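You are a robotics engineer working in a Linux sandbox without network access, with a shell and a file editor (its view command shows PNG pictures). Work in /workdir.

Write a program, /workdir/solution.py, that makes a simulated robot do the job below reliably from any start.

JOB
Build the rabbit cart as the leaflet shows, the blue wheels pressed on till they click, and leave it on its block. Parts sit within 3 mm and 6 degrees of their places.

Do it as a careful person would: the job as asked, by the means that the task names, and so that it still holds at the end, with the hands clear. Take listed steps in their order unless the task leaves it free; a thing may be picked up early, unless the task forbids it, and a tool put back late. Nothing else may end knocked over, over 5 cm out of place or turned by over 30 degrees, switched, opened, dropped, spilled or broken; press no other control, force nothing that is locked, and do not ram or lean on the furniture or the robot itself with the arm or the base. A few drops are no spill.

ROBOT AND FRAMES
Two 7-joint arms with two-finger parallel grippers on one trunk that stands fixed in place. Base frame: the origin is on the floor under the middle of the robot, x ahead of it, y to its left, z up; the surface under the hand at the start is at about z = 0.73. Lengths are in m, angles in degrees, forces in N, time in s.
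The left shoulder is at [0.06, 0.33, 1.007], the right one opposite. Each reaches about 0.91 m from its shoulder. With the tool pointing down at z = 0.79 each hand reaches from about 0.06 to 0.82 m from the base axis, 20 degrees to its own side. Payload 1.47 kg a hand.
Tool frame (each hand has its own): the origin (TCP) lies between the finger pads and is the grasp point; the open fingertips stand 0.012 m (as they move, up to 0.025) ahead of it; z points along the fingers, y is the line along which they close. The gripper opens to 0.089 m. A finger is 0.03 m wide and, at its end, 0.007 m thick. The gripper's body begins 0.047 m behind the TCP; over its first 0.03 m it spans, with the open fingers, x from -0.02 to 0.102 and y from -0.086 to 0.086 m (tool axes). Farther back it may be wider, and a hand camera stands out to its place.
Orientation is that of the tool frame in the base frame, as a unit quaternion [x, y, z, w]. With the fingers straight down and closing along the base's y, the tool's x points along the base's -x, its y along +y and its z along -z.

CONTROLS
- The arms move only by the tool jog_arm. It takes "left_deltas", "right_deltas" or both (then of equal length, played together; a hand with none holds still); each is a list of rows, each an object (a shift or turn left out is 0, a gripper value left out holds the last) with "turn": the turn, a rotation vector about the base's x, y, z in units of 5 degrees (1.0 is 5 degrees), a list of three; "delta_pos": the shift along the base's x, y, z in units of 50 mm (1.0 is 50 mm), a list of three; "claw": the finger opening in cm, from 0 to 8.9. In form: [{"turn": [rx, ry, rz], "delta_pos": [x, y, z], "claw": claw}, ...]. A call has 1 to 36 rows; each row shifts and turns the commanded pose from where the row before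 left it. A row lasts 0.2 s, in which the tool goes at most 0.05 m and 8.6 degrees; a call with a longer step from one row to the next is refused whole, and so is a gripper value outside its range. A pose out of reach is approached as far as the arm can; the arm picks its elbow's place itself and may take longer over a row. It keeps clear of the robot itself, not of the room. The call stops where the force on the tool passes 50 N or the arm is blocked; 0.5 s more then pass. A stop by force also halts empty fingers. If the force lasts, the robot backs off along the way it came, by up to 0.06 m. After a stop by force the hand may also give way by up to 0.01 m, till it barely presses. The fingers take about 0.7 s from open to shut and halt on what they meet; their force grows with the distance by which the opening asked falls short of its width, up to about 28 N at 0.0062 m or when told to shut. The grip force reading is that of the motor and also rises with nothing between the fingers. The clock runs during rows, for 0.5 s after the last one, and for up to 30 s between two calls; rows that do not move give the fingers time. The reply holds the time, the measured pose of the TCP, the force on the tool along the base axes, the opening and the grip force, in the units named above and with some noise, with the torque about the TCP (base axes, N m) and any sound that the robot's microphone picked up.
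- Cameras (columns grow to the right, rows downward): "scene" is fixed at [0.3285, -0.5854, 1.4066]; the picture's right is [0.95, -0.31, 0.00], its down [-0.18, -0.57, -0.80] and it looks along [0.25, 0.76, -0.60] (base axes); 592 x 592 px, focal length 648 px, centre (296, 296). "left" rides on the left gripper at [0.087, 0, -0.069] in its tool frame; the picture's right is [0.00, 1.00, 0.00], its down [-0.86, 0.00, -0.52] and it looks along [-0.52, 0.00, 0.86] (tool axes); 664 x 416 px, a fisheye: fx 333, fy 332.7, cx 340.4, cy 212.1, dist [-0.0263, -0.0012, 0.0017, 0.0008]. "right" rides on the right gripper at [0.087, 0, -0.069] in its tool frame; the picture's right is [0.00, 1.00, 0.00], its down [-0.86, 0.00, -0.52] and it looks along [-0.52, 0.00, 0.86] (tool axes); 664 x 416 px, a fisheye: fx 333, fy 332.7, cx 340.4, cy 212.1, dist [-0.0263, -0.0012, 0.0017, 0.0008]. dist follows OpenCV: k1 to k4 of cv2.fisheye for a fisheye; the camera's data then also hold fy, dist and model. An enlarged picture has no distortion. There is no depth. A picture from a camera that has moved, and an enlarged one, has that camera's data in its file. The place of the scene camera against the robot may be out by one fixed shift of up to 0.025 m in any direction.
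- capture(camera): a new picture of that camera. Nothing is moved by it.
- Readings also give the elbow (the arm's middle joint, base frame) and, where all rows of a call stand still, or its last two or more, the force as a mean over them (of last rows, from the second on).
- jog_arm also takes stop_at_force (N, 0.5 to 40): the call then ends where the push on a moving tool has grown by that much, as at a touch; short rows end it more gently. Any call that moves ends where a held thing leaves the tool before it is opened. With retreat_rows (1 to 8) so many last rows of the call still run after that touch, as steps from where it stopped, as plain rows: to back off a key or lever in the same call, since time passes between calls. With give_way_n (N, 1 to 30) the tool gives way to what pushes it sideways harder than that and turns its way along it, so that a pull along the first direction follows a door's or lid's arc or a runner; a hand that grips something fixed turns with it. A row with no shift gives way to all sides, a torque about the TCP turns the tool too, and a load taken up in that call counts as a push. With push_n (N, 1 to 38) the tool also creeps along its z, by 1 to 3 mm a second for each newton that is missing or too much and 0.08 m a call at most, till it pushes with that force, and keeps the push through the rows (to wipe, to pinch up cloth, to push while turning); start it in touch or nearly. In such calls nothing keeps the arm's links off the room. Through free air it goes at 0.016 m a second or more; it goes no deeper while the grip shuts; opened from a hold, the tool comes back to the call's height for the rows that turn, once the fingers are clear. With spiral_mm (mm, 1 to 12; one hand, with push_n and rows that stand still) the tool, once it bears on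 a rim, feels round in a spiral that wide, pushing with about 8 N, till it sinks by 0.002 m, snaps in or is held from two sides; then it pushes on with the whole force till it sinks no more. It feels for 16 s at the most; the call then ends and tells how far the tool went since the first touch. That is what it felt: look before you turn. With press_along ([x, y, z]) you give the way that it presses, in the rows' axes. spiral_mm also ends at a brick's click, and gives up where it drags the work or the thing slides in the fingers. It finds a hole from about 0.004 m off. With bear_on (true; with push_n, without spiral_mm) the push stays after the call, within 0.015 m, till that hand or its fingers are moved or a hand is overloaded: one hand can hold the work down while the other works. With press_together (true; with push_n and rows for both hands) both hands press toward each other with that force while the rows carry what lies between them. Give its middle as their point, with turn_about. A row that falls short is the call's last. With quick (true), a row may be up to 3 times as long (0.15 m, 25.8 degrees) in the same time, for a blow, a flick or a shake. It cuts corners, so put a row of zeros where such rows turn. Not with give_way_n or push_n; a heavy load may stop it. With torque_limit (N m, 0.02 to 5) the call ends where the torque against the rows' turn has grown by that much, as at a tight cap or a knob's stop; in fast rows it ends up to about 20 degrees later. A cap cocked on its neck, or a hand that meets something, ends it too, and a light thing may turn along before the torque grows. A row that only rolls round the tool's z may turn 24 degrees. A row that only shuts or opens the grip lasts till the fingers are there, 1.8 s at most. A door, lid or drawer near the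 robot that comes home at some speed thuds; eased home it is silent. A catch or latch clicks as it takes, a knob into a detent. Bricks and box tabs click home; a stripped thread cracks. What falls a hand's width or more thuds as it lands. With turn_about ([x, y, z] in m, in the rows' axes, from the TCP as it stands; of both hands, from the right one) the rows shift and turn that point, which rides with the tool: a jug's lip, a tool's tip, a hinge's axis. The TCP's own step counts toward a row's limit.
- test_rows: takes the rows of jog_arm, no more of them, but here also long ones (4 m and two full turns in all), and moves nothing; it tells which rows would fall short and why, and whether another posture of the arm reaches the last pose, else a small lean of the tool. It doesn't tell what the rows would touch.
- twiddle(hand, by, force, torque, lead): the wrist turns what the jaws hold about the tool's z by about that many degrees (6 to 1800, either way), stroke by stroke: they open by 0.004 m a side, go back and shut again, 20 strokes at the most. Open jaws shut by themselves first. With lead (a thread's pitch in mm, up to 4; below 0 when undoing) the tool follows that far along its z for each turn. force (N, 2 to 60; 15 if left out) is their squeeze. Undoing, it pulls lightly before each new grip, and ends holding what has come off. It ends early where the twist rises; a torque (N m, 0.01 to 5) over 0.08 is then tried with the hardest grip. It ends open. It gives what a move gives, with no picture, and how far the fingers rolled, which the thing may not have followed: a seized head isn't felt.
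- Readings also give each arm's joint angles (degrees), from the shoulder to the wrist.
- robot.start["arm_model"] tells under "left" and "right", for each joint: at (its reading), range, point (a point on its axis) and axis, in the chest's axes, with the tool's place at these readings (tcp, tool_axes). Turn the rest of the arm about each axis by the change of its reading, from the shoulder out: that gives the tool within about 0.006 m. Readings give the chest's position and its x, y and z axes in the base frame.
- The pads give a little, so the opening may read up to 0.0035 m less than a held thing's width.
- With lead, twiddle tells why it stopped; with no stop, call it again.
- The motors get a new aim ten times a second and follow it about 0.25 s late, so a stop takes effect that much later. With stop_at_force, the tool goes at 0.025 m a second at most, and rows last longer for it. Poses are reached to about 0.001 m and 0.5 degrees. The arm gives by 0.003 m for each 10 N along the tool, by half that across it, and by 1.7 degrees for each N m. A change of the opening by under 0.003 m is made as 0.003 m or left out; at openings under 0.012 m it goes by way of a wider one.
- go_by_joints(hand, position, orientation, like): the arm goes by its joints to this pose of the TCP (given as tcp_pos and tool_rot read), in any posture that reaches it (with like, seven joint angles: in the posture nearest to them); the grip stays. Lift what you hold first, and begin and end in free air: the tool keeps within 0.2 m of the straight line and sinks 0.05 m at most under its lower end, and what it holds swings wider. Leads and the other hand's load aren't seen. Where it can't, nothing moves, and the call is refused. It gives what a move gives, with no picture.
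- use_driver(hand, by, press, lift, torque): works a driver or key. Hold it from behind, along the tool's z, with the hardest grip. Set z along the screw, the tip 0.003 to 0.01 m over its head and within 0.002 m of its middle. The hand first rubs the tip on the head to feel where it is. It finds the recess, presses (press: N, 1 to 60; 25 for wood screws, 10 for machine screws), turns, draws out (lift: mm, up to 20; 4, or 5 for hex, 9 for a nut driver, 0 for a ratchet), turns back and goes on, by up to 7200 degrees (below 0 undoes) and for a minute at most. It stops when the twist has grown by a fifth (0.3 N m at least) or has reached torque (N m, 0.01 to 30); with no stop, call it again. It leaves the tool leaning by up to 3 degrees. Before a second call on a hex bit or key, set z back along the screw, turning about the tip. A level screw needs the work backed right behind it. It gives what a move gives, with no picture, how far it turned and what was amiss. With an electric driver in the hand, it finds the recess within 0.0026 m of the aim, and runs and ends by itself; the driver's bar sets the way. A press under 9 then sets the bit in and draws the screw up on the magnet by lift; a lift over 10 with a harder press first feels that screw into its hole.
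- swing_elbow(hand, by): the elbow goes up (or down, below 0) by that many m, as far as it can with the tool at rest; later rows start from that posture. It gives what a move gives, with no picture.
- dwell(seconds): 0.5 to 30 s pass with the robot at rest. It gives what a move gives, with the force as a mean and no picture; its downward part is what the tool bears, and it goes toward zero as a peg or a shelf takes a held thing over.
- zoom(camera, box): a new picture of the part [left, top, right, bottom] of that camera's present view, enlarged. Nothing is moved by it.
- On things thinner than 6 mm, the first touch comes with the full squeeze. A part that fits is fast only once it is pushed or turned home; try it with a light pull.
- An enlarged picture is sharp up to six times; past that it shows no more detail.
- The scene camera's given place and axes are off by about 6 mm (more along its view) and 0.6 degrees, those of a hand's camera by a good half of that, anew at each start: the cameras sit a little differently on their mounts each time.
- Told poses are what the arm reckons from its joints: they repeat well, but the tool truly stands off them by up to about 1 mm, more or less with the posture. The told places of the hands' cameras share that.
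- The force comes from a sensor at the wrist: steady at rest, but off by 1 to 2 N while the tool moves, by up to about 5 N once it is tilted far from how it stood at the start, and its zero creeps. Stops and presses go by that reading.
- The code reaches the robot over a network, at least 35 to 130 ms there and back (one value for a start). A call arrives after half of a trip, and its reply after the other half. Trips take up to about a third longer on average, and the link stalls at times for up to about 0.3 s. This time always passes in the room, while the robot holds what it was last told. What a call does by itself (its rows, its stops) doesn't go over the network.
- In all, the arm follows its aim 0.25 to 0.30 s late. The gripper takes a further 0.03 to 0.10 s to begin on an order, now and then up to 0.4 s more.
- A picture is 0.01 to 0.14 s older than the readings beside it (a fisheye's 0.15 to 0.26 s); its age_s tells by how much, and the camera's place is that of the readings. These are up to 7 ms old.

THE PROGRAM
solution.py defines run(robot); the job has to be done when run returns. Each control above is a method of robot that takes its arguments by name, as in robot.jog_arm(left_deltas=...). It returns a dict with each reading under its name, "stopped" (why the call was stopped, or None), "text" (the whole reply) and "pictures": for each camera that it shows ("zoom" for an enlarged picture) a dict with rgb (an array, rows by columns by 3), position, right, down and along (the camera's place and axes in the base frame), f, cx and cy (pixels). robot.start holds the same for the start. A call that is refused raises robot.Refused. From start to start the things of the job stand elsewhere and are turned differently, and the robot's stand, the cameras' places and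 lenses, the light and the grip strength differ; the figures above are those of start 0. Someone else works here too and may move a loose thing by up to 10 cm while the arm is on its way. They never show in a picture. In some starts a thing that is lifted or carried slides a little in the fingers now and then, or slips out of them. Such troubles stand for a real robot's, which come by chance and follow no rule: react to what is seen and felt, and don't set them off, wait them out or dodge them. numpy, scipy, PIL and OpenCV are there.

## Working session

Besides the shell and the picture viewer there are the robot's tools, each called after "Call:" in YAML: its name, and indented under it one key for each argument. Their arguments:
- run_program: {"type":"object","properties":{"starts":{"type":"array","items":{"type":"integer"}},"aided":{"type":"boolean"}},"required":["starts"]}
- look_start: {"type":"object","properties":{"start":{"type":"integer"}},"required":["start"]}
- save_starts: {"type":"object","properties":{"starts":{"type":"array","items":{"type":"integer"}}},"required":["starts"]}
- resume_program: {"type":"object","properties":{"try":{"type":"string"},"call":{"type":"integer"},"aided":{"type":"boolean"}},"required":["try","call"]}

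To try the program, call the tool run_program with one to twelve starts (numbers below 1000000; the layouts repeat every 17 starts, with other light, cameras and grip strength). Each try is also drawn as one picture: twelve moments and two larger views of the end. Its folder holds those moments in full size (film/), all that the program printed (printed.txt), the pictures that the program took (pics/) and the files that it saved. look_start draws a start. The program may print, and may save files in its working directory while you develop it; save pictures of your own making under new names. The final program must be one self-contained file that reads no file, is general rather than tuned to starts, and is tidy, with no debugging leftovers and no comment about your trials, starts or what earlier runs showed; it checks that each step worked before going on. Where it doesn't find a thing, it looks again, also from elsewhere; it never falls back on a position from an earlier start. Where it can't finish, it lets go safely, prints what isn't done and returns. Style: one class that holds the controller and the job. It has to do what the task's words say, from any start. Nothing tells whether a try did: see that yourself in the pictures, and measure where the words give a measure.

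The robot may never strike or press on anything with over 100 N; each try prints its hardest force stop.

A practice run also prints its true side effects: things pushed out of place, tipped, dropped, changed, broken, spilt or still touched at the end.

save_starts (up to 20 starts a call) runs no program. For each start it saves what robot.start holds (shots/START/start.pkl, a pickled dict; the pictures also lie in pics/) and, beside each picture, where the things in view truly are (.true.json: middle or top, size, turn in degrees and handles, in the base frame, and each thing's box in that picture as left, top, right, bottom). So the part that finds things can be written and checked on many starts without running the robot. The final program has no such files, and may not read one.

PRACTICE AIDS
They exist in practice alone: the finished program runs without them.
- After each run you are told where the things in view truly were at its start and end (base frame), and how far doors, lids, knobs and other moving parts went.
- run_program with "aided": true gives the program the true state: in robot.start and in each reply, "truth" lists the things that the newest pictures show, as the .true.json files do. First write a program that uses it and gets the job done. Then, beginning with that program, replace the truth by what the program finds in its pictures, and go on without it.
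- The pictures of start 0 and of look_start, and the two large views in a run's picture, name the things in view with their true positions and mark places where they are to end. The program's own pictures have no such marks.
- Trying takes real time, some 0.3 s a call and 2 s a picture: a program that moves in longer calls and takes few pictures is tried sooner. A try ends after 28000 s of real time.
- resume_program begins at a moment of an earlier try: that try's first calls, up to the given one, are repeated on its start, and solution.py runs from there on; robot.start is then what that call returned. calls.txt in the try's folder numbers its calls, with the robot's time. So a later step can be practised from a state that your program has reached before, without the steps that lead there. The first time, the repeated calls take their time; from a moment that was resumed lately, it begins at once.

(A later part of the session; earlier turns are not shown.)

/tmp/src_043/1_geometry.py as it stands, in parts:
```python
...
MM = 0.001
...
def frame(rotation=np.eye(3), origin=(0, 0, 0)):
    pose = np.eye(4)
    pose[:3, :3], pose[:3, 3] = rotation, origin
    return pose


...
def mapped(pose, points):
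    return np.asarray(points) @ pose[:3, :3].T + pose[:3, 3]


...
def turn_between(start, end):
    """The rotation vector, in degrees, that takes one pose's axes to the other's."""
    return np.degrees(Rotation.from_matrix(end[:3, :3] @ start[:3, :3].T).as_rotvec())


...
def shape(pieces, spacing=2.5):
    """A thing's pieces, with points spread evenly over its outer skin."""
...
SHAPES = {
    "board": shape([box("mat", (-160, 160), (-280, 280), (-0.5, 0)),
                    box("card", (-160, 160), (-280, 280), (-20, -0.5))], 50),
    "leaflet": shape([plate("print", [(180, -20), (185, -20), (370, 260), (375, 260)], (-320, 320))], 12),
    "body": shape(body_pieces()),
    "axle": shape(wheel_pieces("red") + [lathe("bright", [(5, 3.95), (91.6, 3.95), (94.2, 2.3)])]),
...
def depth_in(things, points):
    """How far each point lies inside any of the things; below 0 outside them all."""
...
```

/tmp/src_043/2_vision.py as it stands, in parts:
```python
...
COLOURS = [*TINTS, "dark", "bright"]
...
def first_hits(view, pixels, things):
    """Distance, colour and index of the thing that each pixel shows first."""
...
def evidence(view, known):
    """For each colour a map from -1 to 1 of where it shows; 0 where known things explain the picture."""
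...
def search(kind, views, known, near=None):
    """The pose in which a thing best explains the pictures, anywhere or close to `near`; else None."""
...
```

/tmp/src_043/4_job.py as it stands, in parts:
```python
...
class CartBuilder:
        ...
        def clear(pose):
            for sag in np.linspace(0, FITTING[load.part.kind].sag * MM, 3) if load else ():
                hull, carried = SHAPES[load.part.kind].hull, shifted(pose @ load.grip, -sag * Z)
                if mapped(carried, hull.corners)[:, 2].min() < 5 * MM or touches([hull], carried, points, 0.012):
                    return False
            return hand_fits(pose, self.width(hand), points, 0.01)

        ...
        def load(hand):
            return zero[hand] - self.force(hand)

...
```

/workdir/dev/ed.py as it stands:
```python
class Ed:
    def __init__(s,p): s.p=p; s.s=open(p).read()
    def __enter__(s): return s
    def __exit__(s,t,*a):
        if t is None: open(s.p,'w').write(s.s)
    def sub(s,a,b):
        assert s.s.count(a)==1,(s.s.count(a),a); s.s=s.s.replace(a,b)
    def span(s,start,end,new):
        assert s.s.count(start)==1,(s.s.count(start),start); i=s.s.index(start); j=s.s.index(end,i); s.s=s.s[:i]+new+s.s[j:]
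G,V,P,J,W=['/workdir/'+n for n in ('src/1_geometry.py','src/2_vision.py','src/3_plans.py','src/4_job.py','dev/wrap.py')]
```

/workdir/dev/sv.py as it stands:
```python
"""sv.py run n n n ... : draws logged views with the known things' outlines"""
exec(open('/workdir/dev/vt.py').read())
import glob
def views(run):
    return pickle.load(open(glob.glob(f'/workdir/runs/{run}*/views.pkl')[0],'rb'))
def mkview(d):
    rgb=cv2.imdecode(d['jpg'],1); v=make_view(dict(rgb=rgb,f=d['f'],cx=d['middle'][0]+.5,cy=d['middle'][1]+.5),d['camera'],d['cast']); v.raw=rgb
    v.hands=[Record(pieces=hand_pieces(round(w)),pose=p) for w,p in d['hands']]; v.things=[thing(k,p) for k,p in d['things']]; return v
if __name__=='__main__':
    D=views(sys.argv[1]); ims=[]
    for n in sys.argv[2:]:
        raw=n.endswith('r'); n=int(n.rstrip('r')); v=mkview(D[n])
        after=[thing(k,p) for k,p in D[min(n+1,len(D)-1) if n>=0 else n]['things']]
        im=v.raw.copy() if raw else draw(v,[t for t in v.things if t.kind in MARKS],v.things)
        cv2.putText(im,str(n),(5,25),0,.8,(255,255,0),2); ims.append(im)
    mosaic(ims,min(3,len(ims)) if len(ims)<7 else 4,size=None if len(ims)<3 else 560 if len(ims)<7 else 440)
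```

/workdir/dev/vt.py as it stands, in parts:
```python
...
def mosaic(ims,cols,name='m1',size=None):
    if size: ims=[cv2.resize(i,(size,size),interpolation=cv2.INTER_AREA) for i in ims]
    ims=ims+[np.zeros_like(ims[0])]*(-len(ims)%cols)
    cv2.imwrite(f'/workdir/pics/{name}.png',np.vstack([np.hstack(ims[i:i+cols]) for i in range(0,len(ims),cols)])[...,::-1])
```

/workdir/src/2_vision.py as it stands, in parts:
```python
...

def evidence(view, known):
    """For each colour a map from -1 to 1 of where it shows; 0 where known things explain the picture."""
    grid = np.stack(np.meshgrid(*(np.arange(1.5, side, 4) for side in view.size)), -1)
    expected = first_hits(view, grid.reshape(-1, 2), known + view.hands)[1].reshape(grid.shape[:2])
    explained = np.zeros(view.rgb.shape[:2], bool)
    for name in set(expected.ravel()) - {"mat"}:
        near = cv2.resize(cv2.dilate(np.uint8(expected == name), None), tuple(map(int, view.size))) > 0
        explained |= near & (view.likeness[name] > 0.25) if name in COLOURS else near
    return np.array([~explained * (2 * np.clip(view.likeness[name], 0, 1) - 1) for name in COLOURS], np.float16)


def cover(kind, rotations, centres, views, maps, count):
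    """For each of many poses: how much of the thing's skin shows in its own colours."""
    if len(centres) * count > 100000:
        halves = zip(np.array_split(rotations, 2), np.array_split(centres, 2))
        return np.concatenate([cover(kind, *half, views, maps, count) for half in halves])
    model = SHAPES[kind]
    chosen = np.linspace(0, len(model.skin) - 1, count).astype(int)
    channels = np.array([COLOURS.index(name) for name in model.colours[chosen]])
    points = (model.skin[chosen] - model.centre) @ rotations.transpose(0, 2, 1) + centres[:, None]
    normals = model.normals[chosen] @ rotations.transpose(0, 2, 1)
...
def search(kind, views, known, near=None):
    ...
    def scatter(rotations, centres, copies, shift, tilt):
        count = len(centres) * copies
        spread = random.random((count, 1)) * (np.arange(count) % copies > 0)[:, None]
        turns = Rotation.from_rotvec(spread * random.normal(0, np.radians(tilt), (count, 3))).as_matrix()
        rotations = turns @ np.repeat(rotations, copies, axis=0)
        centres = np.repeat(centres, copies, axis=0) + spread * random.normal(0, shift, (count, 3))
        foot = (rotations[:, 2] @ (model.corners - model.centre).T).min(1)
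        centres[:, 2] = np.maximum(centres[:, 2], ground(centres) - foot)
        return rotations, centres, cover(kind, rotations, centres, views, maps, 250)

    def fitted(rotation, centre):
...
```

View /workdir/pics/m1.png

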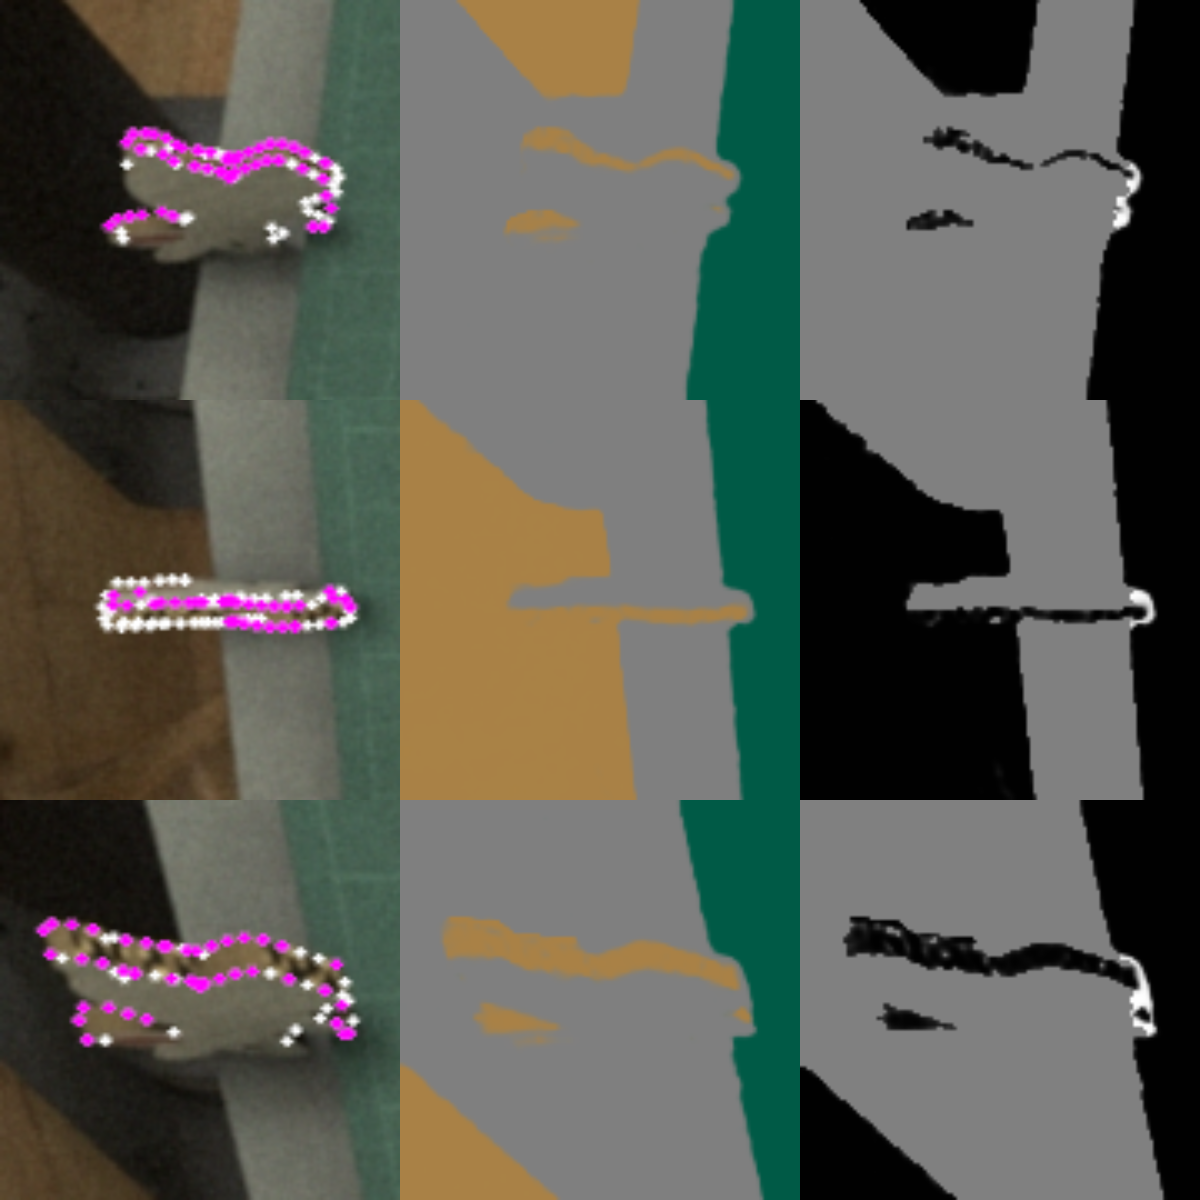

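```bash
cd /workdir; cat > /tmp/t3.py <<'EOF'
__name__='x'
import sys; 
exec(open('/workdir/dev/sv.py').read())
D=views('043_start130'); V={n:mkview(D[n]) for n in range(59,71)}
known=[t for t in V[69].things if t.kind!='rabbit']
model=SHAPES['rabbit']; p=pickle.load(open('/tmp/p130.pkl','rb')); c=mapped(p,model.centre)
_cover=cover
def cover(kind,R,C,views,maps,count):
    s=_cover(kind,R,C,views,maps,count)
    if len(s)>1: k=s.argmax(); near=np.linalg.norm(C-c,axis=1)<.04; print('   n',len(s),'best %.3f'%s[k],C[k]*1000,'near',near.sum(),'%.3f'%(s[near].max() if near.any() else -9))
    return s
for vs in ([V[n] for n in range(59,63)],list(V.values())):
    maps=[evidence(v,known) for v in vs]
    print('true',_cover('rabbit',p[None,:3,:3],c[None],vs,maps,250))
    print(search('rabbit',vs,known))
EOF
python /tmp/t3.py
```

```text
true [0.03]
   n 225 best 0.016 [-154.85 -213.54   48.82] near 75 0.013
   n 225 best 0.004 [67.75 15.66 15.55] near 53 0.004
   n 450 best 0.016 [-154.85 -213.54   48.82] near 128 0.013
   n 225 best 0.040 [79.13 10.12 23.67] near 0 -9.000
   n 225 best 0.046 [82.13 -6.65 27.97] near 0 -9.000
   n 450 best 0.046 [82.13 -6.65 27.97] near 0 -9.000
   n 900 best 0.046 [82.13 -6.65 27.97] near 128 0.013
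   n 225 best 0.038 [98.35  7.7  27.44] near 0 -9.000
   n 225 best 0.038 [ 58.7  -30.73  43.01] near 0 -9.000
   n 450 best 0.038 [ 58.7  -30.73  43.01] near 0 -9.000
   n 225 best 0.029 [ 43.31 -38.58  34.93] near 0 -9.000
   n 225 best 0.012 [73.1   4.43 10.95] near 7 -0.042
   n 450 best 0.029 [ 43.31 -38.58  34.93] near 7 -0.042
   n 900 best 0.038 [ 58.7  -30.73  43.01] near 7 -0.042
   n 1800 best 0.046 [82.13 -6.65 27.97] near 135 0.013
   n 225 best 0.027 [ 60.52 -31.29  30.35] near 0 -9.000
   n 225 best 0.034 [ 60.51 -34.02  33.09] near 3 -0.125
   n 450 best 0.034 [ 60.51 -34.02  33.09] near 3 -0.125
   n 225 best 0.051 [ 90.97 -25.78  23.98] near 0 -9.000
   n 225 best 0.031 [ 53.83 -22.36  13.43] near 0 -9.000
   n 450 best 0.051 [ 90.97 -25.78  23.98] near 0 -9.000
   n 900 best 0.051 [ 90.97 -25.78  23.98] near 3 -0.125
   n 225 best 0.030 [ 56.55 -33.41  32.37] near 0 -9.000
   n 225 best 0.037 [ 26.87 -28.87  48.34] near 0 -9.000
   n 450 best 0.037 [ 26.87 -28.87  48.34] near 0 -9.000
   n 225 best 0.047 [ 84.27 -28.68  42.16] near 0 -9.000
   n 225 best 0.046 [ 52.37 -16.44  33.73] near 7 -0.130
   n 450 best 0.047 [ 84.27 -28.68  42.16] near 7 -0.130
   n 900 best 0.047 [ 84.27 -28.68  42.16] near 7 -0.130
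   n 1800 best 0.051 [ 90.97 -25.78  23.98] near 10 -0.125
   n 3600 best 0.051 [ 90.97 -25.78  23.98] near 145 0.013
   n 225 best 0.060 [ 75.23 -21.9   40.89] near 0 -9.000
   n 225 best 0.055 [ 63.68 -35.18  36.43] near 0 -9.000
   n 450 best 0.060 [ 75.23 -21.9   40.89] near 0 -9.000
   n 225 best 0.052 [ 79.02 -29.74  36.85] near 0 -9.000
   n 225 best 0.054 [ 70.86 -31.5   39.15] near 5 0.024
   n 450 best 0.054 [ 70.86 -31.5   39.15] near 5 0.024
   n 900 best 0.060 [ 75.23 -21.9   40.89] near 5 0.024
   n 225 best 0.063 [ 75.27 -21.93  41.21] near 0 -9.000
   n 225 best 0.079 [ 48.33 -19.23  23.58] near 0 -9.000
   n 450 best 0.079 [ 48.33 -19.23  23.58] near 0 -9.000
   n 225 best 0.056 [ 44.78 -34.57  36.86] near 3 -0.023
   n 225 best 0.048 [ 84.84 -37.5   38.56] near 0 -9.000
   n 450 best 0.056 [ 44.78 -34.57  36.86] near 3 -0.023
   n 900 best 0.079 [ 48.33 -19.23  23.58] near 3 -0.023
   n 220 best 0.079 [ 48.35 -19.21  23.58] near 0 -9.000
   n 220 best 0.066 [ 52.79 -21.19  16.73] near 0 -9.000
   n 440 best 0.079 [ 48.35 -19.21  23.58] near 0 -9.000
   n 220 best 0.065 [ 53.37 -21.6   44.45] near 0 -9.000
   n 220 best 0.062 [ 86.2  -27.57  32.39] near 0 -9.000
   n 440 best 0.065 [ 53.37 -21.6   44.45] near 0 -9.000
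   n 880 best 0.079 [ 48.35 -19.21  23.58] near 0 -9.000
   n 225 best 0.082 [ 48.36 -19.21  23.59] near 0 -9.000
   n 225 best 0.070 [ 75.49 -22.84  58.78] near 0 -9.000
   n 450 best 0.082 [ 48.36 -19.21  23.59] near 0 -9.000
   n 225 best 0.062 [ 43.94 -35.52  36.08] near 0 -9.000
   n 225 best 0.060 [ 65.48 -33.35  35.47] near 0 -9.000
   n 450 best 0.062 [ 43.94 -35.52  36.08] near 0 -9.000
   n 900 best 0.082 [ 48.36 -19.21  23.59] near 0 -9.000
   n 225 best 0.082 [ 48.36 -19.21  23.59] near 0 -9.000
   n 225 best 0.069 [ 48.9  -29.01  37.85] near 0 -9.000
   n 450 best 0.082 [ 48.36 -19.21  23.59] near 0 -9.000
   n 225 best 0.072 [ 54.12 -23.61  46.03] near 0 -9.000
   n 225 best 0.065 [ 64.84 -33.64  35.77] near 0 -9.000
   n 450 best 0.072 [ 54.12 -23.61  46.03] near 0 -9.000
   n 900 best 0.082 [ 48.36 -19.21  23.59] near 0 -9.000
   n 224 best 0.091 [ 59.4  -36.69  40.37] near 0 -9.000
   n 224 best 0.075 [ 53.83 -24.34  45.29] near 0 -9.000
   n 448 best 0.091 [ 59.4  -36.69  40.37] near 0 -9.000
   n 224 best 0.075 [ 52.8  -28.    48.72] near 0 -9.000
   n 224 best 0.078 [ 64.42 -34.77  36.08] near 0 -9.000
   n 448 best 0.078 [ 64.42 -34.77  36.08] near 0 -9.000
   n 896 best 0.091 [ 59.4  -36.69  40.37] near 0 -9.000
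   n 225 best 0.091 [ 59.4  -36.69  40.37] near 0 -9.000
   n 225 best 0.093 [ 64.09 -35.14  35.91] near 0 -9.000
   n 450 best 0.093 [ 64.09 -35.14  35.91] near 0 -9.000
   n 225 best 0.087 [ 50.67 -31.53  47.45] near 0 -9.000
   n 225 best 0.071 [ 75.12 -22.36  41.99] near 0 -9.000
   n 450 best 0.087 [ 50.67 -31.53  47.45] near 0 -9.000
   n 900 best 0.093 [ 64.09 -35.14  35.91] near 0 -9.000
   n 225 best 0.093 [ 59.32 -36.81  40.47] near 0 -9.000
   n 225 best 0.091 [ 50.68 -31.55  47.46] near 0 -9.000
   n 450 best 0.093 [ 59.32 -36.81  40.47] near 0 -9.000
   n 225 best 0.083 [ 76.9  -23.45  60.5 ] near 0 -9.000
   n 225 best 0.079 [ 53.81 -24.27  45.24] near 0 -9.000
   n 450 best 0.083 [ 76.9  -23.45  60.5 ] near 0 -9.000
   n 900 best 0.093 [ 59.32 -36.81  40.47] near 0 -9.000
   n 225 best 0.100 [ 60.13 -36.41  40.13] near 0 -9.000
   n 225 best 0.094 [ 50.25 -31.8   47.47] near 0 -9.000
   n 450 best 0.100 [ 60.13 -36.41  40.13] near 0 -9.000
   n 225 best 0.085 [ 83.34 -27.46  37.63] near 0 -9.000
   n 225 best 0.079 [ 54.39 -23.55  46.49] near 0 -9.000
   n 450 best 0.085 [ 83.34 -27.46  37.63] near 0 -9.000
   n 900 best 0.100 [ 60.13 -36.41  40.13] near 0 -9.000
   n 40 best 0.054 [ 48.88 -17.85  21.74] near 0 -9.000
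None
true [0.1]
   n 225 best 0.010 [-173.02 -227.62   27.39] near 91 0.010
   n 225 best 0.085 [-14.    -2.84  29.51] near 32 -0.069
   n 450 best 0.085 [-14.    -2.84  29.51] near 123 0.010
   n 225 best 0.111 [-22.01  15.04  37.88] near 44 -0.024
   n 225 best 0.084 [-13.27   8.64  34.06] near 45 -0.044
   n 450 best 0.111 [-22.01  15.04  37.88] near 89 -0.024
   n 900 best 0.111 [-22.01  15.04  37.88] near 212 0.010
   n 225 best 0.105 [-19.78  17.54  43.92] near 28 -0.061
   n 225 best 0.160 [  3.37 -12.26  20.04] near 41 -0.028
   n 450 best 0.160 [  3.37 -12.26  20.04] near 69 -0.028
   n 225 best 0.126 [ 0.28 -3.04 19.55] near 39 -0.038
   n 225 best 0.197 [ -2.88 -17.02  34.33] near 41 -0.003
   n 450 best 0.197 [ -2.88 -17.02  34.33] near 80 -0.003
   n 900 best 0.197 [ -2.88 -17.02  34.33] near 149 -0.003
   n 1800 best 0.197 [ -2.88 -17.02  34.33] near 361 0.010
   n 225 best 0.247 [-13.68  10.94  43.07] near 31 -0.086
   n 225 best 0.180 [-21.2    2.35  43.4 ] near 43 -0.017
   n 450 best 0.247 [-13.68  10.94  43.07] near 74 -0.017
   n 225 best 0.059 [  3.95 -32.03  45.66] near 27 -0.019
   n 225 best 0.124 [-16.7    2.01  46.94] near 35 -0.023
   n 450 best 0.124 [-16.7    2.01  46.94] near 62 -0.019
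   n 900 best 0.247 [-13.68  10.94  43.07] near 136 -0.017
   n 225 best 0.089 [-12.91  12.    46.92] near 22 -0.064
   n 225 best 0.158 [-21.3   -7.7   37.73] near 31 -0.058
   n 450 best 0.158 [-21.3   -7.7   37.73] near 53 -0.058
   n 225 best 0.115 [-20.35  -0.62  30.92] near 38 -0.008
   n 225 best 0.199 [-16.48   1.45  39.25] near 19 -0.161
   n 450 best 0.199 [-16.48   1.45  39.25] near 57 -0.008
   n 900 best 0.199 [-16.48   1.45  39.25] near 110 -0.008
   n 1800 best 0.247 [-13.68  10.94  43.07] near 246 -0.008
   n 3600 best 0.247 [-13.68  10.94  43.07] near 607 0.010
   n 225 best 0.254 [-18.1    1.64  44.21] near 0 -9.000
   n 225 best 0.214 [-17.43 -12.22  23.99] near 0 -9.000
   n 450 best 0.254 [-18.1    1.64  44.21] near 0 -9.000
   n 225 best 0.257 [-18.55   3.07  44.86] near 0 -9.000
   n 225 best 0.184 [-20.52  -2.89  46.85] near 0 -9.000
   n 450 best 0.257 [-18.55   3.07  44.86] near 0 -9.000
   n 900 best 0.257 [-18.55   3.07  44.86] near 0 -9.000
   n 225 best 0.276 [ 1.11 14.27 23.45] near 0 -9.000
   n 225 best 0.223 [-20.9   -7.98  38.45] near 0 -9.000
   n 450 best 0.276 [ 1.11 14.27 23.45] near 0 -9.000
   n 225 best 0.225 [-14.78   2.89  31.18] near 0 -9.000
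   n 225 best 0.147 [ -4.67 -13.78  50.58] near 0 -9.000
   n 450 best 0.225 [-14.78   2.89  31.18] near 0 -9.000
   n 900 best 0.276 [ 1.11 14.27 23.45] near 0 -9.000
   n 220 best 0.297 [-1.06 15.52 25.34] near 0 -9.000
   n 220 best 0.257 [ -4.28 -19.26  32.85] near 0 -9.000
   n 440 best 0.297 [-1.06 15.52 25.34] near 0 -9.000
   n 220 best 0.229 [-10.29  -9.4   37.39] near 0 -9.000
   n 220 best 0.198 [-18.86   9.52  38.69] near 0 -9.000
   n 440 best 0.229 [-10.29  -9.4   37.39] near 0 -9.000
   n 880 best 0.297 [-1.06 15.52 25.34] near 0 -9.000
   n 225 best 0.299 [-0.81 15.82 26.12] near 0 -9.000
   n 225 best 0.269 [-18.4    1.85  30.92] near 0 -9.000
   n 450 best 0.299 [-0.81 15.82 26.12] near 0 -9.000
   n 225 best 0.263 [-8.66 -2.88 19.54] near 0 -9.000
   n 225 best 0.267 [ 4.   -8.65 16.67] near 0 -9.000
   n 450 best 0.267 [ 4.   -8.65 16.67] near 0 -9.000
   n 900 best 0.299 [-0.81 15.82 26.12] near 0 -9.000
   n 225 best 0.307 [-1.72 16.05 24.73] near 0 -9.000
   n 225 best 0.294 [-19.97  -1.6   40.52] near 0 -9.000
   n 450 best 0.307 [-1.72 16.05 24.73] near 0 -9.000
   n 225 best 0.270 [-20.48   1.41  45.24] near 0 -9.000
   n 225 best 0.265 [-22.63  -7.57  27.44] near 0 -9.000
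   n 450 best 0.270 [-20.48   1.41  45.24] near 0 -9.000
   n 900 best 0.307 [-1.72 16.05 24.73] near 0 -9.000
   n 224 best 0.312 [-1.52 16.24 24.73] near 0 -9.000
   n 224 best 0.306 [-19.48   1.54  30.52] near 0 -9.000
   n 448 best 0.312 [-1.52 16.24 24.73] near 0 -9.000
   n 224 best 0.288 [-10.32  -4.46  20.85] near 0 -9.000
   n 224 best 0.286 [-20.54   6.86  34.09] near 0 -9.000
   n 448 best 0.288 [-10.32  -4.46  20.85] near 0 -9.000
   n 896 best 0.312 [-1.52 16.24 24.73] near 0 -9.000
   n 225 best 0.321 [-18.05   1.15  40.78] near 0 -9.000
   n 225 best 0.304 [-18.88   1.29  40.42] near 0 -9.000
   n 450 best 0.321 [-18.05   1.15  40.78] near 0 -9.000
   n 225 best 0.298 [-17.5    5.22  42.31] near 0 -9.000
   n 225 best 0.305 [-16.69   8.56  41.43] near 0 -9.000
   n 450 best 0.305 [-16.69   8.56  41.43] near 0 -9.000
   n 900 best 0.321 [-18.05   1.15  40.78] near 0 -9.000
   n 225 best 0.329 [-19.76   2.49  31.72] near 0 -9.000
   n 225 best 0.315 [-1.66 16.38 24.84] near 0 -9.000
   n 450 best 0.329 [-19.76   2.49  31.72] near 0 -9.000
   n 225 best 0.308 [-18.9   -2.62  40.61] near 0 -9.000
   n 225 best 0.307 [-13.05  -3.01  26.91] near 0 -9.000
   n 450 best 0.308 [-18.9   -2.62  40.61] near 0 -9.000
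   n 900 best 0.329 [-19.76   2.49  31.72] near 0 -9.000
   n 225 best 0.329 [-19.76   2.49  31.72] near 0 -9.000
   n 225 best 0.317 [-18.56   1.76  40.97] near 0 -9.000
   n 450 best 0.329 [-19.76   2.49  31.72] near 0 -9.000
   n 225 best 0.316 [-17.57   0.93  39.69] near 0 -9.000
   n 225 best 0.313 [-13.05  -3.02  26.95] near 0 -9.000
   n 450 best 0.316 [-17.57   0.93  39.69] near 0 -9.000
   n 900 best 0.329 [-19.76   2.49  31.72] near 0 -9.000
   n 40 best 0.329 [-19.76   2.49  31.72] near 0 -9.000
None
```

```bash
cd /workdir; cat > /tmp/t3.py <<'EOF'
__name__='x'
import sys; 
exec(open('/workdir/dev/sv.py').read())
D=views('043_start130')
p=pickle.load(open('/tmp/p130.pkl','rb')); model=SHAPES['rabbit']; c=mapped(p,model.centre)
_cover=cover; OUT=[]
def cover(kind,R,C,views,maps,count):
    s=_cover(kind,R,C,views,maps,count)
    if len(s) in (3600,900,880,896,40): k=s.argmax(); near=np.linalg.norm(C-c,axis=1)<.04; OUT.append((len(s),round(s[k],3),np.round(C[k]*1000),near.sum(),round(s[near].max(),3) if near.any() else -9))
    return s
_ev=evidence
def evidence(view,known):
    return _ev(view,known)*(view.rgb.max(2)>TH)
for base in (59,71):
  V=[mkview(D[n]) for n in range(base,base+12)]
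  known=[t for t in V[10].things if t.kind!='rabbit']
  for TH in (30,40):
    for vs in (V[:4],V):
        maps=[evidence(v,known) for v in vs]; OUT.clear()
        r=search('rabbit',vs,known)
        print(base,TH,len(vs),'true',_cover('rabbit',p[None,:3,:3],c[None],vs,maps,250),None if r is None else r[:3,3]*1000,OUT[4],OUT[-2])
ims=[]
for v in V:
    m=evidence(v,known)[COLOURS.index('grey')].astype(float); ims.append(np.uint8(np.dstack([m*127+128]*3)))
mosaic(ims,4,size=400)
EOF
python /tmp/t3.py | sed 's/np.float64//g;s/np.int64//g;s/array//g'
```

```text
59 30 4 true [0.03] None (3600, (0.048), ([ 43., -30.,  35.]), (320), (0.016)) (900, (0.107), ([ 43., -32.,  39.]), (0), -9)
59 30 12 true [0.1] None (3600, (0.077), ([ 31., -29.,  61.]), (1233), (0.023)) (900, (0.213), ([ 17., -27.,  60.]), (0), -9)
59 40 4 true [0.03] None (3600, (0.057), ([ 20., -14.,  42.]), (420), (0.02)) (900, (0.098), ([ 48., -27.,  42.]), (0), -9)
59 40 12 true [0.1] None (3600, (0.019), ([-175., -195.,   26.]), (1430), (0.019)) (900, (0.118), ([ 19., -22.,  29.]), (360), (0.094))
71 30 4 true [0.03] None (3600, (0.062), ([ 94., -23.,  53.]), (99), (0.006)) (900, (0.111), ([ 43., -29.,  38.]), (0), -9)
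71 30 12 true [0.1] None (3600, (0.084), ([ -8., -18.,  65.]), (732), (0.038)) (900, (0.21), ([  4., -21.,  67.]), (0), -9)
71 40 4 true [0.03] None (3600, (0.058), ([ 26., -11.,  19.]), (184), (0.011)) (900, (0.093), ([ 46., -32.,  44.]), (0), -9)
71 40 12 true [0.1] None (3600, (0.072), ([ 15., -27.,  33.]), (1141), (0.018)) (900, (0.166), ([ 17., -26.,  59.]), (90), (0.113))
```

View /workdir/pics/m1.png

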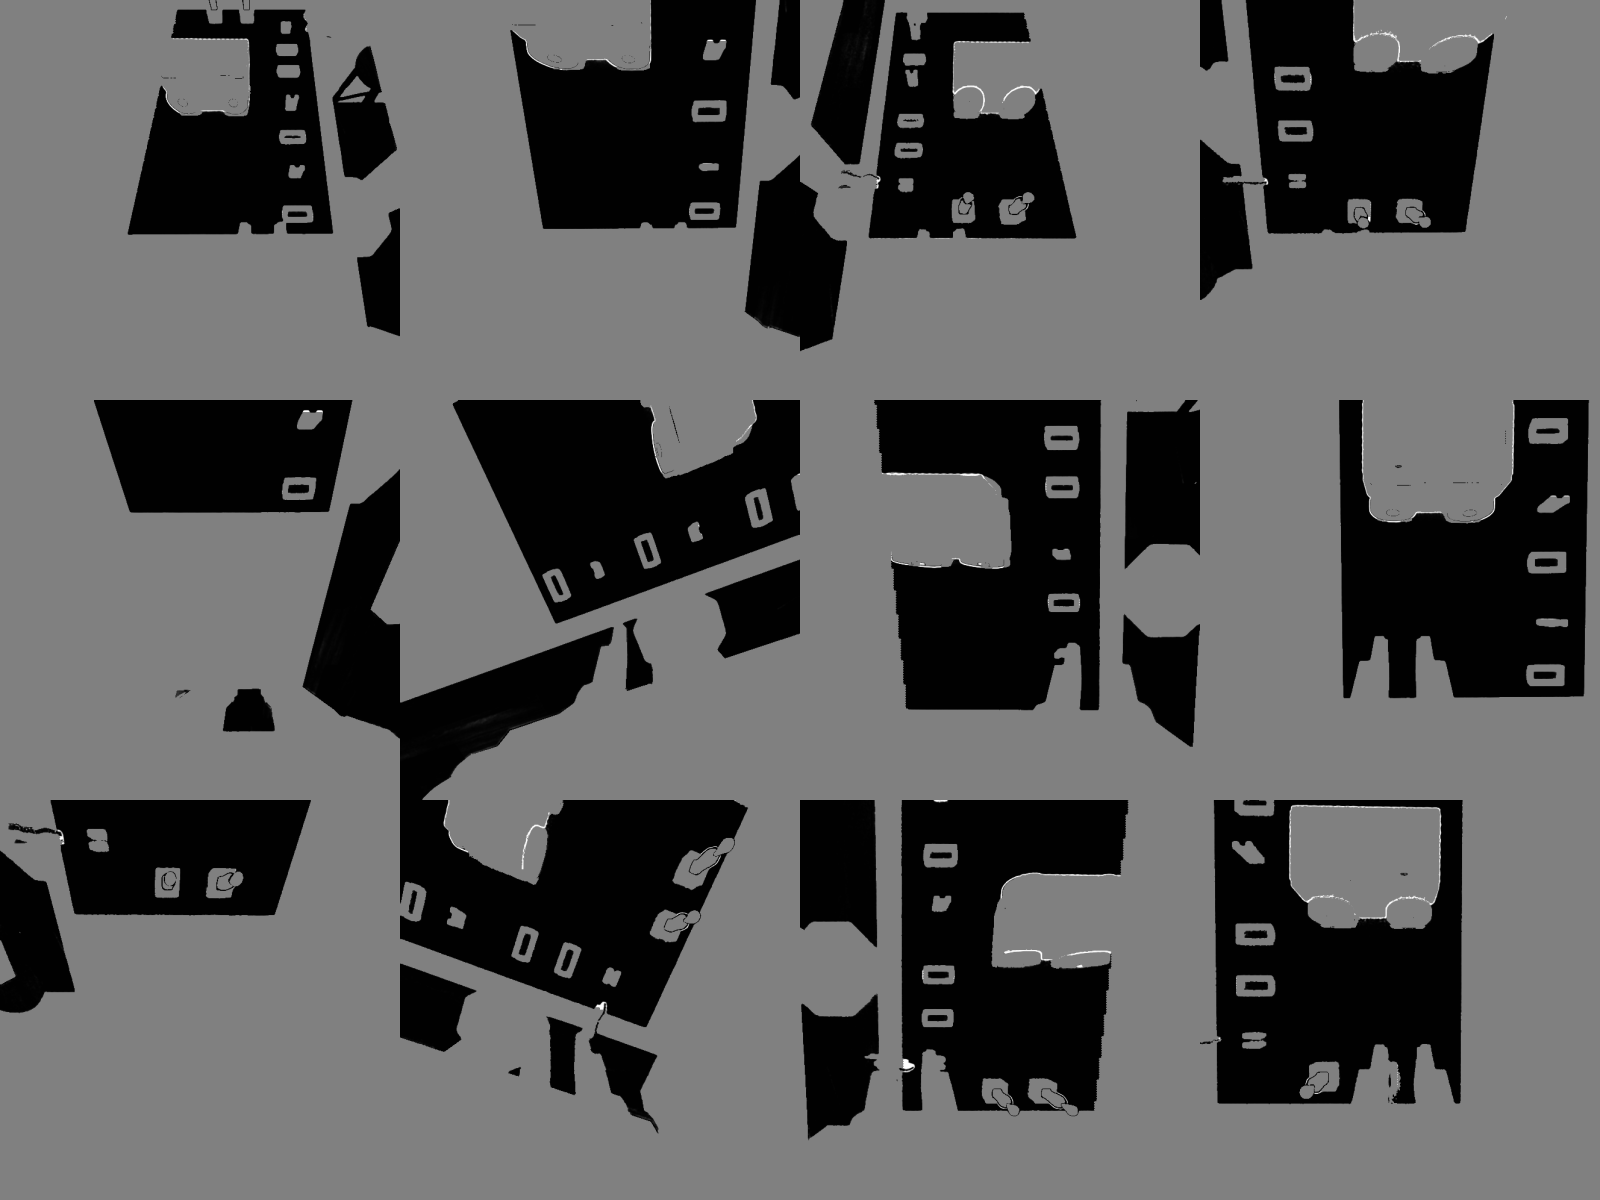

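```bash
cd /workdir; cp -r src /tmp/src_try; cat > /tmp/e1.py <<'EOF'
exec(open('/workdir/dev/ed.py').read())
with Ed(V) as e:
    e.sub('''    """For each colour a map from -1 to 1 of where it shows; 0 where known things explain the picture."""''',
          '''    """For each colour a map from -1 to 1 of where it shows; 0 where known things or deep shade explain it."""''')
    e.sub('''    explained = np.zeros(view.rgb.shape[:2], bool)
''','''    explained = view.rgb.max(2) < 32
''')
    e.sub('''        return rotations, centres, cover(kind, rotations, centres, views, maps, 250)
''','''        return rotations, centres, cover(kind, rotations, centres, views, maps, 250) - (depth_in(known, centres) > MM)
''')
EOF
python /tmp/e1.py; cat > /tmp/t3.py <<'EOF'
__name__='x'
import sys; 
exec(open('/workdir/dev/sv.py').read())
D=views('043_start130')
p=pickle.load(open('/tmp/p130.pkl','rb')); model=SHAPES['rabbit']; c=mapped(p,model.centre)
_cover=cover; OUT=[]
def cover(kind,R,C,views,maps,count):
    s=_cover(kind,R,C,views,maps,count)
    if len(s) in (3600,900,880,896,40): k=s.argmax(); near=np.linalg.norm(C-c,axis=1)<.04; OUT.append((len(s),round(s[k],3),np.round(C[k]*1000),near.sum(),round(s[near].max(),3) if near.any() else -9))
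    return s
for base in (59,71,83):
    V=[mkview(D[n]) for n in range(base,base+12)]
    known=[t for t in V[10].things if t.kind!='rabbit']
    for vs in (V[:4],V):
        maps=[evidence(v,known) for v in vs]; OUT.clear()
        r=search('rabbit',vs,known)
        print(base,len(vs),'true',_cover('rabbit',p[None,:3,:3],c[None],vs,maps,250),None if r is None else r[:3,3]*1000,OUT[4],OUT[-2])
EOF
python /tmp/t3.py | sed 's/np.float64//g;s/np.int64//g;s/array//g'
```

```text
59 4 true [0.03] None (3600, (0.071), ([ 23., -27.,  55.]), (348), (0.025)) (900, (0.084), ([ 36., -42.,  52.]), (0), -9)
59 12 true [0.1] None (3600, (0.072), ([ 10., -14.,  60.]), (1238), (0.015)) (900, (0.138), ([ 32., -39.,  55.]), (360), (0.102))
71 4 true [0.03] None (3600, (0.052), ([ 24., -23.,  54.]), (100), (0.006)) (900, (0.098), ([ 41., -36.,  46.]), (0), -9)
71 12 true [0.1] [ 89.63 -32.38  36.3 ] (3600, (0.113), ([ 22., -27.,  59.]), (743), (0.026)) (900, (0.135), ([ 23., -37.,  39.]), (0), -9)
83 4 true [0.03] None (3600, (0.053), ([100., -30.,  67.]), (181), (0.009)) (900, (0.106), ([ 10., -21.,  68.]), (0), -9)
83 12 true [0.1] None (3600, (0.137), ([ 17., -22.,  67.]), (1167), (0.025)) (900, (0.198), ([  9., -23.,  70.]), (180), (0.099))
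```

```bash
cd /workdir; cat > /tmp/e1.py <<'EOF'
exec(open('/workdir/dev/ed.py').read())
with Ed(V) as e:
    e.sub('''    explained = view.rgb.max(2) < 32
    for name in set(expected.ravel()) - {"mat"}:
        near = cv2.resize(cv2.dilate(np.uint8(expected == name), None), tuple(map(int, view.size))) > 0
        explained |= near & (view.likeness[name] > 0.25) if name in COLOURS else near
''','''    near = {name: cv2.resize(cv2.dilate(np.uint8(expected == name), None), tuple(map(int, view.size))) > 0
            for name in set(expected.ravel())}
    explained = (view.rgb.max(2) < 32) | (sum(near.values()) > 1) & (view.likeness["grey"] > 0.25)
    for name in near.keys() - {"mat"}:
        explained |= near[name] & (view.likeness[name] > 0.25) if name in COLOURS else near[name]
''')
EOF
python /tmp/e1.py;python /tmp/t3.py | sed 's/np.float64//g;s/np.int64//g;s/array//g'
```

```text
59 4 true [0.03] None (3600, (0.025), ([-180., -208.,   17.]), (1552), (0.025)) (900, (0.085), ([-170., -197.,   58.]), (356), (0.076))
59 12 true [0.1] None (3600, (0.053), ([-179., -155.,    9.]), (1509), (0.018)) (900, (0.127), ([-206., -157.,   25.]), (415), (0.12))
71 4 true [0.03] None (3600, (0.028), ([-160., -222.,   43.]), (1424), (0.025)) (900, (0.093), ([-172., -198.,   59.]), (270), (0.088))
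71 12 true [0.1] None (3600, (0.043), ([-177., -157.,    9.]), (1538), (0.043)) (900, (0.108), ([-226., -184.,   31.]), (717), (0.105))
83 4 true [0.03] None (3600, (0.027), ([-161., -222.,   43.]), (1442), (0.027)) (900, (0.091), ([-182., -196.,   60.]), (0), -9)
83 12 true [0.1] None (3600, (0.025), ([-182., -200.,   15.]), (1449), (0.025)) (900, (0.108), ([-196., -181.,   17.]), (808), (0.108))
```

```bash
cd /workdir; cat > /tmp/t3.py <<'EOF'
__name__='x'
import sys; 
exec(open('/workdir/dev/sv.py').read())
D=views('043_start130')
p=pickle.load(open('/tmp/p130.pkl','rb')); model=SHAPES['rabbit']; c=mapped(p,model.centre)
_cover=cover; OUT=[]
def cover(kind,R,C,views,maps,count):
    s=_cover(kind,R,C,views,maps,count)
    if len(s) in (40,):
        for k in np.argsort(-s)[:10]: print('    %.3f'%s[k],np.round((C[k]-c)*1000),np.round(turn_between(p,frame(R[k]))))
    return s
_fit=fit_thing
def fit_thing(*a):
    r=_fit(*a); print('   fit %.2f/%d'%r[1:],np.round((mapped(r[0],model.centre)-c)*1000),np.round(turn_between(p,r[0]))); return r
for base in (59,83):
    V=[mkview(D[n]) for n in range(base,base+12)]
    known=[t for t in V[10].things if t.kind!='rabbit']
    for vs in (V,):
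        r=search('rabbit',vs,known)
        print(base,len(vs),None if r is None else r[:3,3]*1000)
EOF
python /tmp/t3.py
```

```text
    0.115 [-31.  24.   7.] [ -41. -170.   25.]
    0.106 [-21.  37.  12.] [ 26.   4. 114.]
    0.100 [-31.  24.   7.] [-16.   4. -25.]
    0.095 [ 4. 38. 51.] [ 46. -11. 101.]
    0.094 [-21.  37.  12.] [145. -94. -34.]
    0.094 [-31.  24.   7.] [130. -19.  77.]
    0.090 [-3. 59. 14.] [ 64. -30.  97.]
    0.090 [-9. 15. -1.] [134. -54.  37.]
    0.090 [ 1. 41. 36.] [-28. -14. -63.]
    0.090 [-14.  -5.  12.] [ 38.  18. 140.]
   fit 0.02/462 [-34.  25.   7.] [ 47. 168. -30.]
   fit 0.13/397 [-24.  38.  14.] [ 30.  17. 129.]
   fit 0.06/465 [-27.  26.  10.] [-19.   8. -29.]
   fit 0.22/381 [ 4. 35. 49.] [ 35. -15.  84.]
   fit 0.06/472 [-19.  39.  13.] [ 143. -100.  -42.]
   fit 0.04/405 [-32.  31.  11.] [118. -32.  69.]
   fit 0.05/395 [-30.  30.  11.] [-25.   3. -40.]
   fit 0.05/303 [-33.  25.   4.] [-84.  50. 126.]
59 12 None
    0.106 [-11.  13.   3.] [155. -52. -23.]
    0.094 [-8.  6.  4.] [140. -71.   6.]
    0.092 [-3. 37.  6.] [140. -91.  -2.]
    0.085 [-14.  16.  30.] [ 47.  11. 136.]
    0.083 [-11.  13.   3.] [ 21.  19. 143.]
    0.079 [ 1. 35. 27.] [ 49. -17. 109.]
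    0.077 [ 1. 35. 27.] [-130.   85.   60.]
    0.076 [-14.  16.  30.] [153. -56. -53.]
    0.071 [-14.  16.  30.] [-40. -74. -13.]
    0.070 [-14.  16.  30.] [ 15.  98. -41.]
   fit 0.12/459 [-6. 12.  6.] [157. -51. -14.]
   fit 0.06/454 [-5.  6.  1.] [139. -69.  16.]
   fit 0.06/503 [-4. 34.  6.] [139. -98. -18.]
   fit 0.09/352 [-9. 13. 38.] [ 44.  10. 142.]
   fit 0.07/446 [-13.  18.  10.] [ 29.   9. 134.]
   fit 0.09/419 [-6. 18.  3.] [ -47. -100.  -22.]
   fit 0.09/424 [-3. 13.  8.] [ 11.   8. 136.]
   fit 0.09/417 [-9. 11.  2.] [  8.  62. -34.]
83 12 None
```

```bash
cd /workdir; cat > /tmp/e1.py <<'EOF'
exec(open('/workdir/dev/ed.py').read())
s=open(V).read(); a=s.index('def evidence('); b=s.index('def cover(')
open(V,'w').write(s[:a]+'''def evidence(view, known):
    """For each colour a map from -1 to 1 of where it shows; 0 where known things or deep shade explain the picture.

    Beyond the known things lie the grey table and the wooden floor; there those colours count only in small patches.
    """
    grid = np.stack(np.meshgrid(*(np.arange(1.5, side, 4) for side in view.size)), -1)
    _, expected, owner = first_hits(view, grid.reshape(-1, 2), known + view.hands)
    expected = np.where(owner < 0, "beyond", expected).reshape(grid.shape[:2])
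    near = {name: cv2.resize(cv2.dilate(np.uint8(expected == name), None), tuple(map(int, view.size))) > 0
            for name in {"beyond", *expected.ravel()}}
    explained = (view.rgb.max(2) < 32) | (sum(near.values()) > 1) & (view.likeness["grey"] > 0.25)
    for name in near.keys() - {"mat", "beyond"}:
        explained |= near[name] & (view.likeness[name] > 0.25) if name in COLOURS else near[name]
    maps = {name: 2 * np.clip(view.likeness[name], 0, 1) - 1 for name in COLOURS}
    for name in ("grey", "card"):
        maps[name] -= near["beyond"] * np.clip(maps[name], 0, 2 * cv2.blur(view.likeness[name], (61, 61)))
    return ~explained * np.array(list(maps.values()), np.float16)


'''+s[b:])
EOF
python /tmp/e1.py;python /tmp/t3.py
```

```text
    -0.085 [ 5. -0. 19.] [  3. 142. -13.]
    -0.085 [10. -0. 27.] [ -1. 114.  -6.]
    -0.098 [ 6. -1. 26.] [ -4. 115.  -4.]
    -0.100 [ 6. -1. 26.] [ -5. -65.   5.]
    -0.106 [17. -0. 23.] [  3. 125.  -5.]
    -0.110 [10. -1. 14.] [-144.   -5.  102.]
    -0.114 [ 8.  2. 15.] [161. -12. -79.]
    -0.116 [10. -0. 27.] [ -6. -66.   3.]
    -0.123 [ 5. -0. 19.] [ 136.  -15. -109.]
    -0.125 [ 6. -1. 26.] [157.  -4. -74.]
   fit 0.24/379 [ 8. -1. 19.] [  0. 143.  -7.]
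   fit 0.28/446 [10. -1. 22.] [ -3. 111.  -5.]
   fit 0.29/437 [ 9. -1. 23.] [ -4. 104.  -5.]
   fit 0.22/424 [ 6. -1. 26.] [ -5. -68.   5.]
   fit 0.29/476 [17. -2. 20.] [ -3. 113.  -4.]
   fit 0.25/432 [ 9. -2. 12.] [ 99.   6. 146.]
   fit 0.28/419 [ 7. -3. 10.] [ -6. -43.   3.]
   fit 0.29/444 [10. -1. 17.] [ 134.   -9. -112.]
59 12 None
    -0.044 [-23.   0.  29.] [141. -50. -87.]
    -0.047 [-23.   0.  29.] [ 77.   8. 126.]
    -0.048 [-17. -16.  27.] [ 14. 126. -38.]
    -0.055 [-27.  -8.  21.] [143. -61. -78.]
    -0.056 [-27.  -8.  21.] [ 21. 115. -44.]
    -0.057 [-23.   0.  29.] [ 16. 123. -38.]
    -0.059 [-23.   0.  29.] [-32. -50. -12.]
    -0.061 [-27.  -8.  21.] [-39. -55. -16.]
    -0.067 [-27.  -8.  21.] [ 67.   7. 124.]
    -0.068 [-17. -16.  27.] [ 81.   9. 125.]
   fit 0.10/376 [-23.   7.  27.] [ 133.  -45. -110.]
   fit 0.09/261 [-27.   0.  26.] [ 90.  23. 116.]
   fit 0.01/367 [-17. -17.  26.] [ 23. 124. -36.]
   fit 0.01/364 [-26.  -5.  20.] [147. -52. -77.]
   fit 0.00/275 [-30.  -9.  26.] [  9. 120. -40.]
   fit 0.11/341 [-21.  12.  33.] [-32. -37. -26.]
   fit 0.09/297 [-18.  10.  29.] [ 99. -12. 107.]
   fit 0.11/305 [-16.   9.  32.] [ 41. 146. -36.]
83 12 None
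```

```bash
cd /workdir; for d in runs/0{22,34,38,40,43}_*; do n=$(grep -c "!! \(fit_part\|mount_wheel\)" $d/log.txt); [ $n -gt 0 ] && { echo "== $d"; grep -E "!! " $d/log.txt | awk '{t=$1; if(t!=p) print; p=t}' | sed -E 's/ +/ /g' | head -6; }; done; ls runs | grep -E "^0(22|34|38|40|43)" | wc -l
```

```text
== runs/022_start10
 226.5 !! touch_cap the wheel is not where it was expected
 611.9 !! insert the carrot does not go in
 677.2 !! travel the carrot slipped out of the fingers
== runs/022_start12
 330.1 !! mount_wheel the axle is not where it was expected
 464.1 !! insert the body has slid too far in the fingers
 590.3 !! pick the fingers did not close on the body as planned
 635.9 !! pick the fingers did not close on the body as planned
 682.6 !! pick the fingers did not close on the body as planned
 727.6 !! pick the fingers did not close on the body as planned
== runs/022_start14
 218.5 !! touch_cap the wheel is not where it was expected
 512.1 !! choose the wheel lies where it cannot be gripped
 718.1 !! choose the wheel lies where it cannot be gripped
 911.3 !! choose the wheel lies where it cannot be gripped
1095.0 !! choose the wheel lies where it cannot be gripped
== runs/022_start6
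 128.9 !! watch_entry the axle is not where it was expected
== runs/034_start35
 361.8 !! travel the rabbit slipped out of the fingers
 403.5 !! choose the rabbit lies where it cannot be gripped
 426.8 !! choose the rabbit lies where it cannot be gripped
 450.5 !! choose the rabbit lies where it cannot be gripped
 474.4 !! choose the rabbit lies where it cannot be gripped
== runs/038_start61
 390.1 !! travel the right hand met something on its way
 515.8 !! choose no rabbit is in sight
 583.7 !! choose no rabbit is in sight
 655.9 !! choose no rabbit is in sight
 736.1 !! choose no rabbit is in sight
== runs/040_start103
 184.1 !! insert the wheel has slid too far in the fingers
== runs/040_start107
 354.6 !! travel the rabbit slipped out of the fingers
== runs/040_start113
 342.4 !! watch_entry the rabbit is not where it was expected
 357.2 !! set_down the rabbit is not where it was expected
== runs/043_start124
 242.9 !! insert the wheel has slid too far in the fingers
 574.7 !! travel the carrot slipped out of the fingers
 689.1 !! travel the carrot slipped out of the fingers
== runs/043_start130
 370.1 !! lift the rabbit slipped out of the fingers
 444.8 !! choose no rabbit is in sight
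 526.0 !! choose no rabbit is in sight
 606.4 !! choose no rabbit is in sight
 678.1 !! choose no rabbit is in sight
== runs/043_start131
 352.8 !! travel the right hand met something on its way
 361.0 !! travel the right hand met something on its way
 584.6 !! travel the rabbit slipped out of the fingers
 647.4 !! feel the rabbit slipped out of the fingers
42
```

```bash
cd /workdir; cat > /tmp/t4.py <<'EOF'
__name__='x'
import sys; 
exec(open('/workdir/dev/sv.py').read())
D=views('043_start130')
p=pickle.load(open('/tmp/p130.pkl','rb')); model=SHAPES['rabbit']; c=mapped(p,model.centre)
_cover=cover; OUT=[]
def cover(kind,R,C,views,maps,count):
    s=_cover(kind,R,C,views,maps,count)
    if len(s) in (40,):
        k=s.argmax(); OUT[:]=['best %.3f'%s[k],np.round((C[k]-c)*1000),np.round(turn_between(p,frame(R[k]))),'true',_cover(kind,p[None,:3,:3],c[None],views,maps,2000)]
    return s
def evidence(view, known):
    grid = np.stack(np.meshgrid(*(np.arange(1.5, side, 4) for side in view.size)), -1)
    _, expected, owner = first_hits(view, grid.reshape(-1, 2), known + view.hands)
    expected = np.where(owner < 0, "beyond", expected).reshape(grid.shape[:2])
    near = {name: cv2.resize(cv2.dilate(np.uint8(expected == name), None), tuple(map(int, view.size))) > 0
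            for name in {"beyond", *expected.ravel()}}
    explained = (view.rgb.max(2) < 32) | (sum(near.values()) > 1) & (view.likeness["grey"] > 0.25)&~near['beyond']
    for name in near.keys() - {"mat", "beyond"}:
        explained |= near[name] & (view.likeness[name] > 0.25) if name in COLOURS else near[name]
    maps = {name: 2 * np.clip(view.likeness[name], 0, 1) - 1 for name in COLOURS}
    for name in ("grey", "card"):
        l=view.likeness[name]; top=l-cv2.morphologyEx(l,cv2.MORPH_OPEN,np.ones((K,K),np.uint8))
        maps[name] = np.where(near["beyond"], top-NEG*(1-l), maps[name])
    return ~explained * np.array(list(maps.values()), np.float16)
for K,NEG in ((25,0),(25,.25),(41,.25),(25,.5)):
  for base in (59,83):
    V=[mkview(D[n]) for n in range(base,base+12)]
    known=[t for t in V[10].things if t.kind!='rabbit']
    r=search('rabbit',V,known)
    print(K,NEG,base,None if r is None else r[:3,3]*1000,*OUT,flush=True)
EOF
python /tmp/t4.py
```

```text
25 0 59 None best 0.216 [-6. 10.  3.] [-72.  39. -38.] true [0.2]
25 0 83 None best 0.206 [-2.  1. 23.] [-99.  61.  -8.] true [0.2]
25 0.25 59 None best 0.159 [ 7.  1. 16.] [123.  -6. 128.] true [0.17]
25 0.25 83 None best 0.137 [10.  1. 15.] [121.  -5. 128.] true [0.17]
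41 0.25 59 None best 1.491 [ -2. 203. -24.] [-84. -25.  44.] true [0.35]
41 0.25 83 None best 1.359 [  1. 207. -19.] [ 82. -24. -35.] true [0.37]
25 0.5 59 None best 0.105 [ 9.  1. 14.] [118.  -2. 130.] true [0.13]
25 0.5 83 [-145.69 -194.97   37.35] best 0.106 [-1. -2.  4.] [-4.  3.  1.] true [0.14]
```

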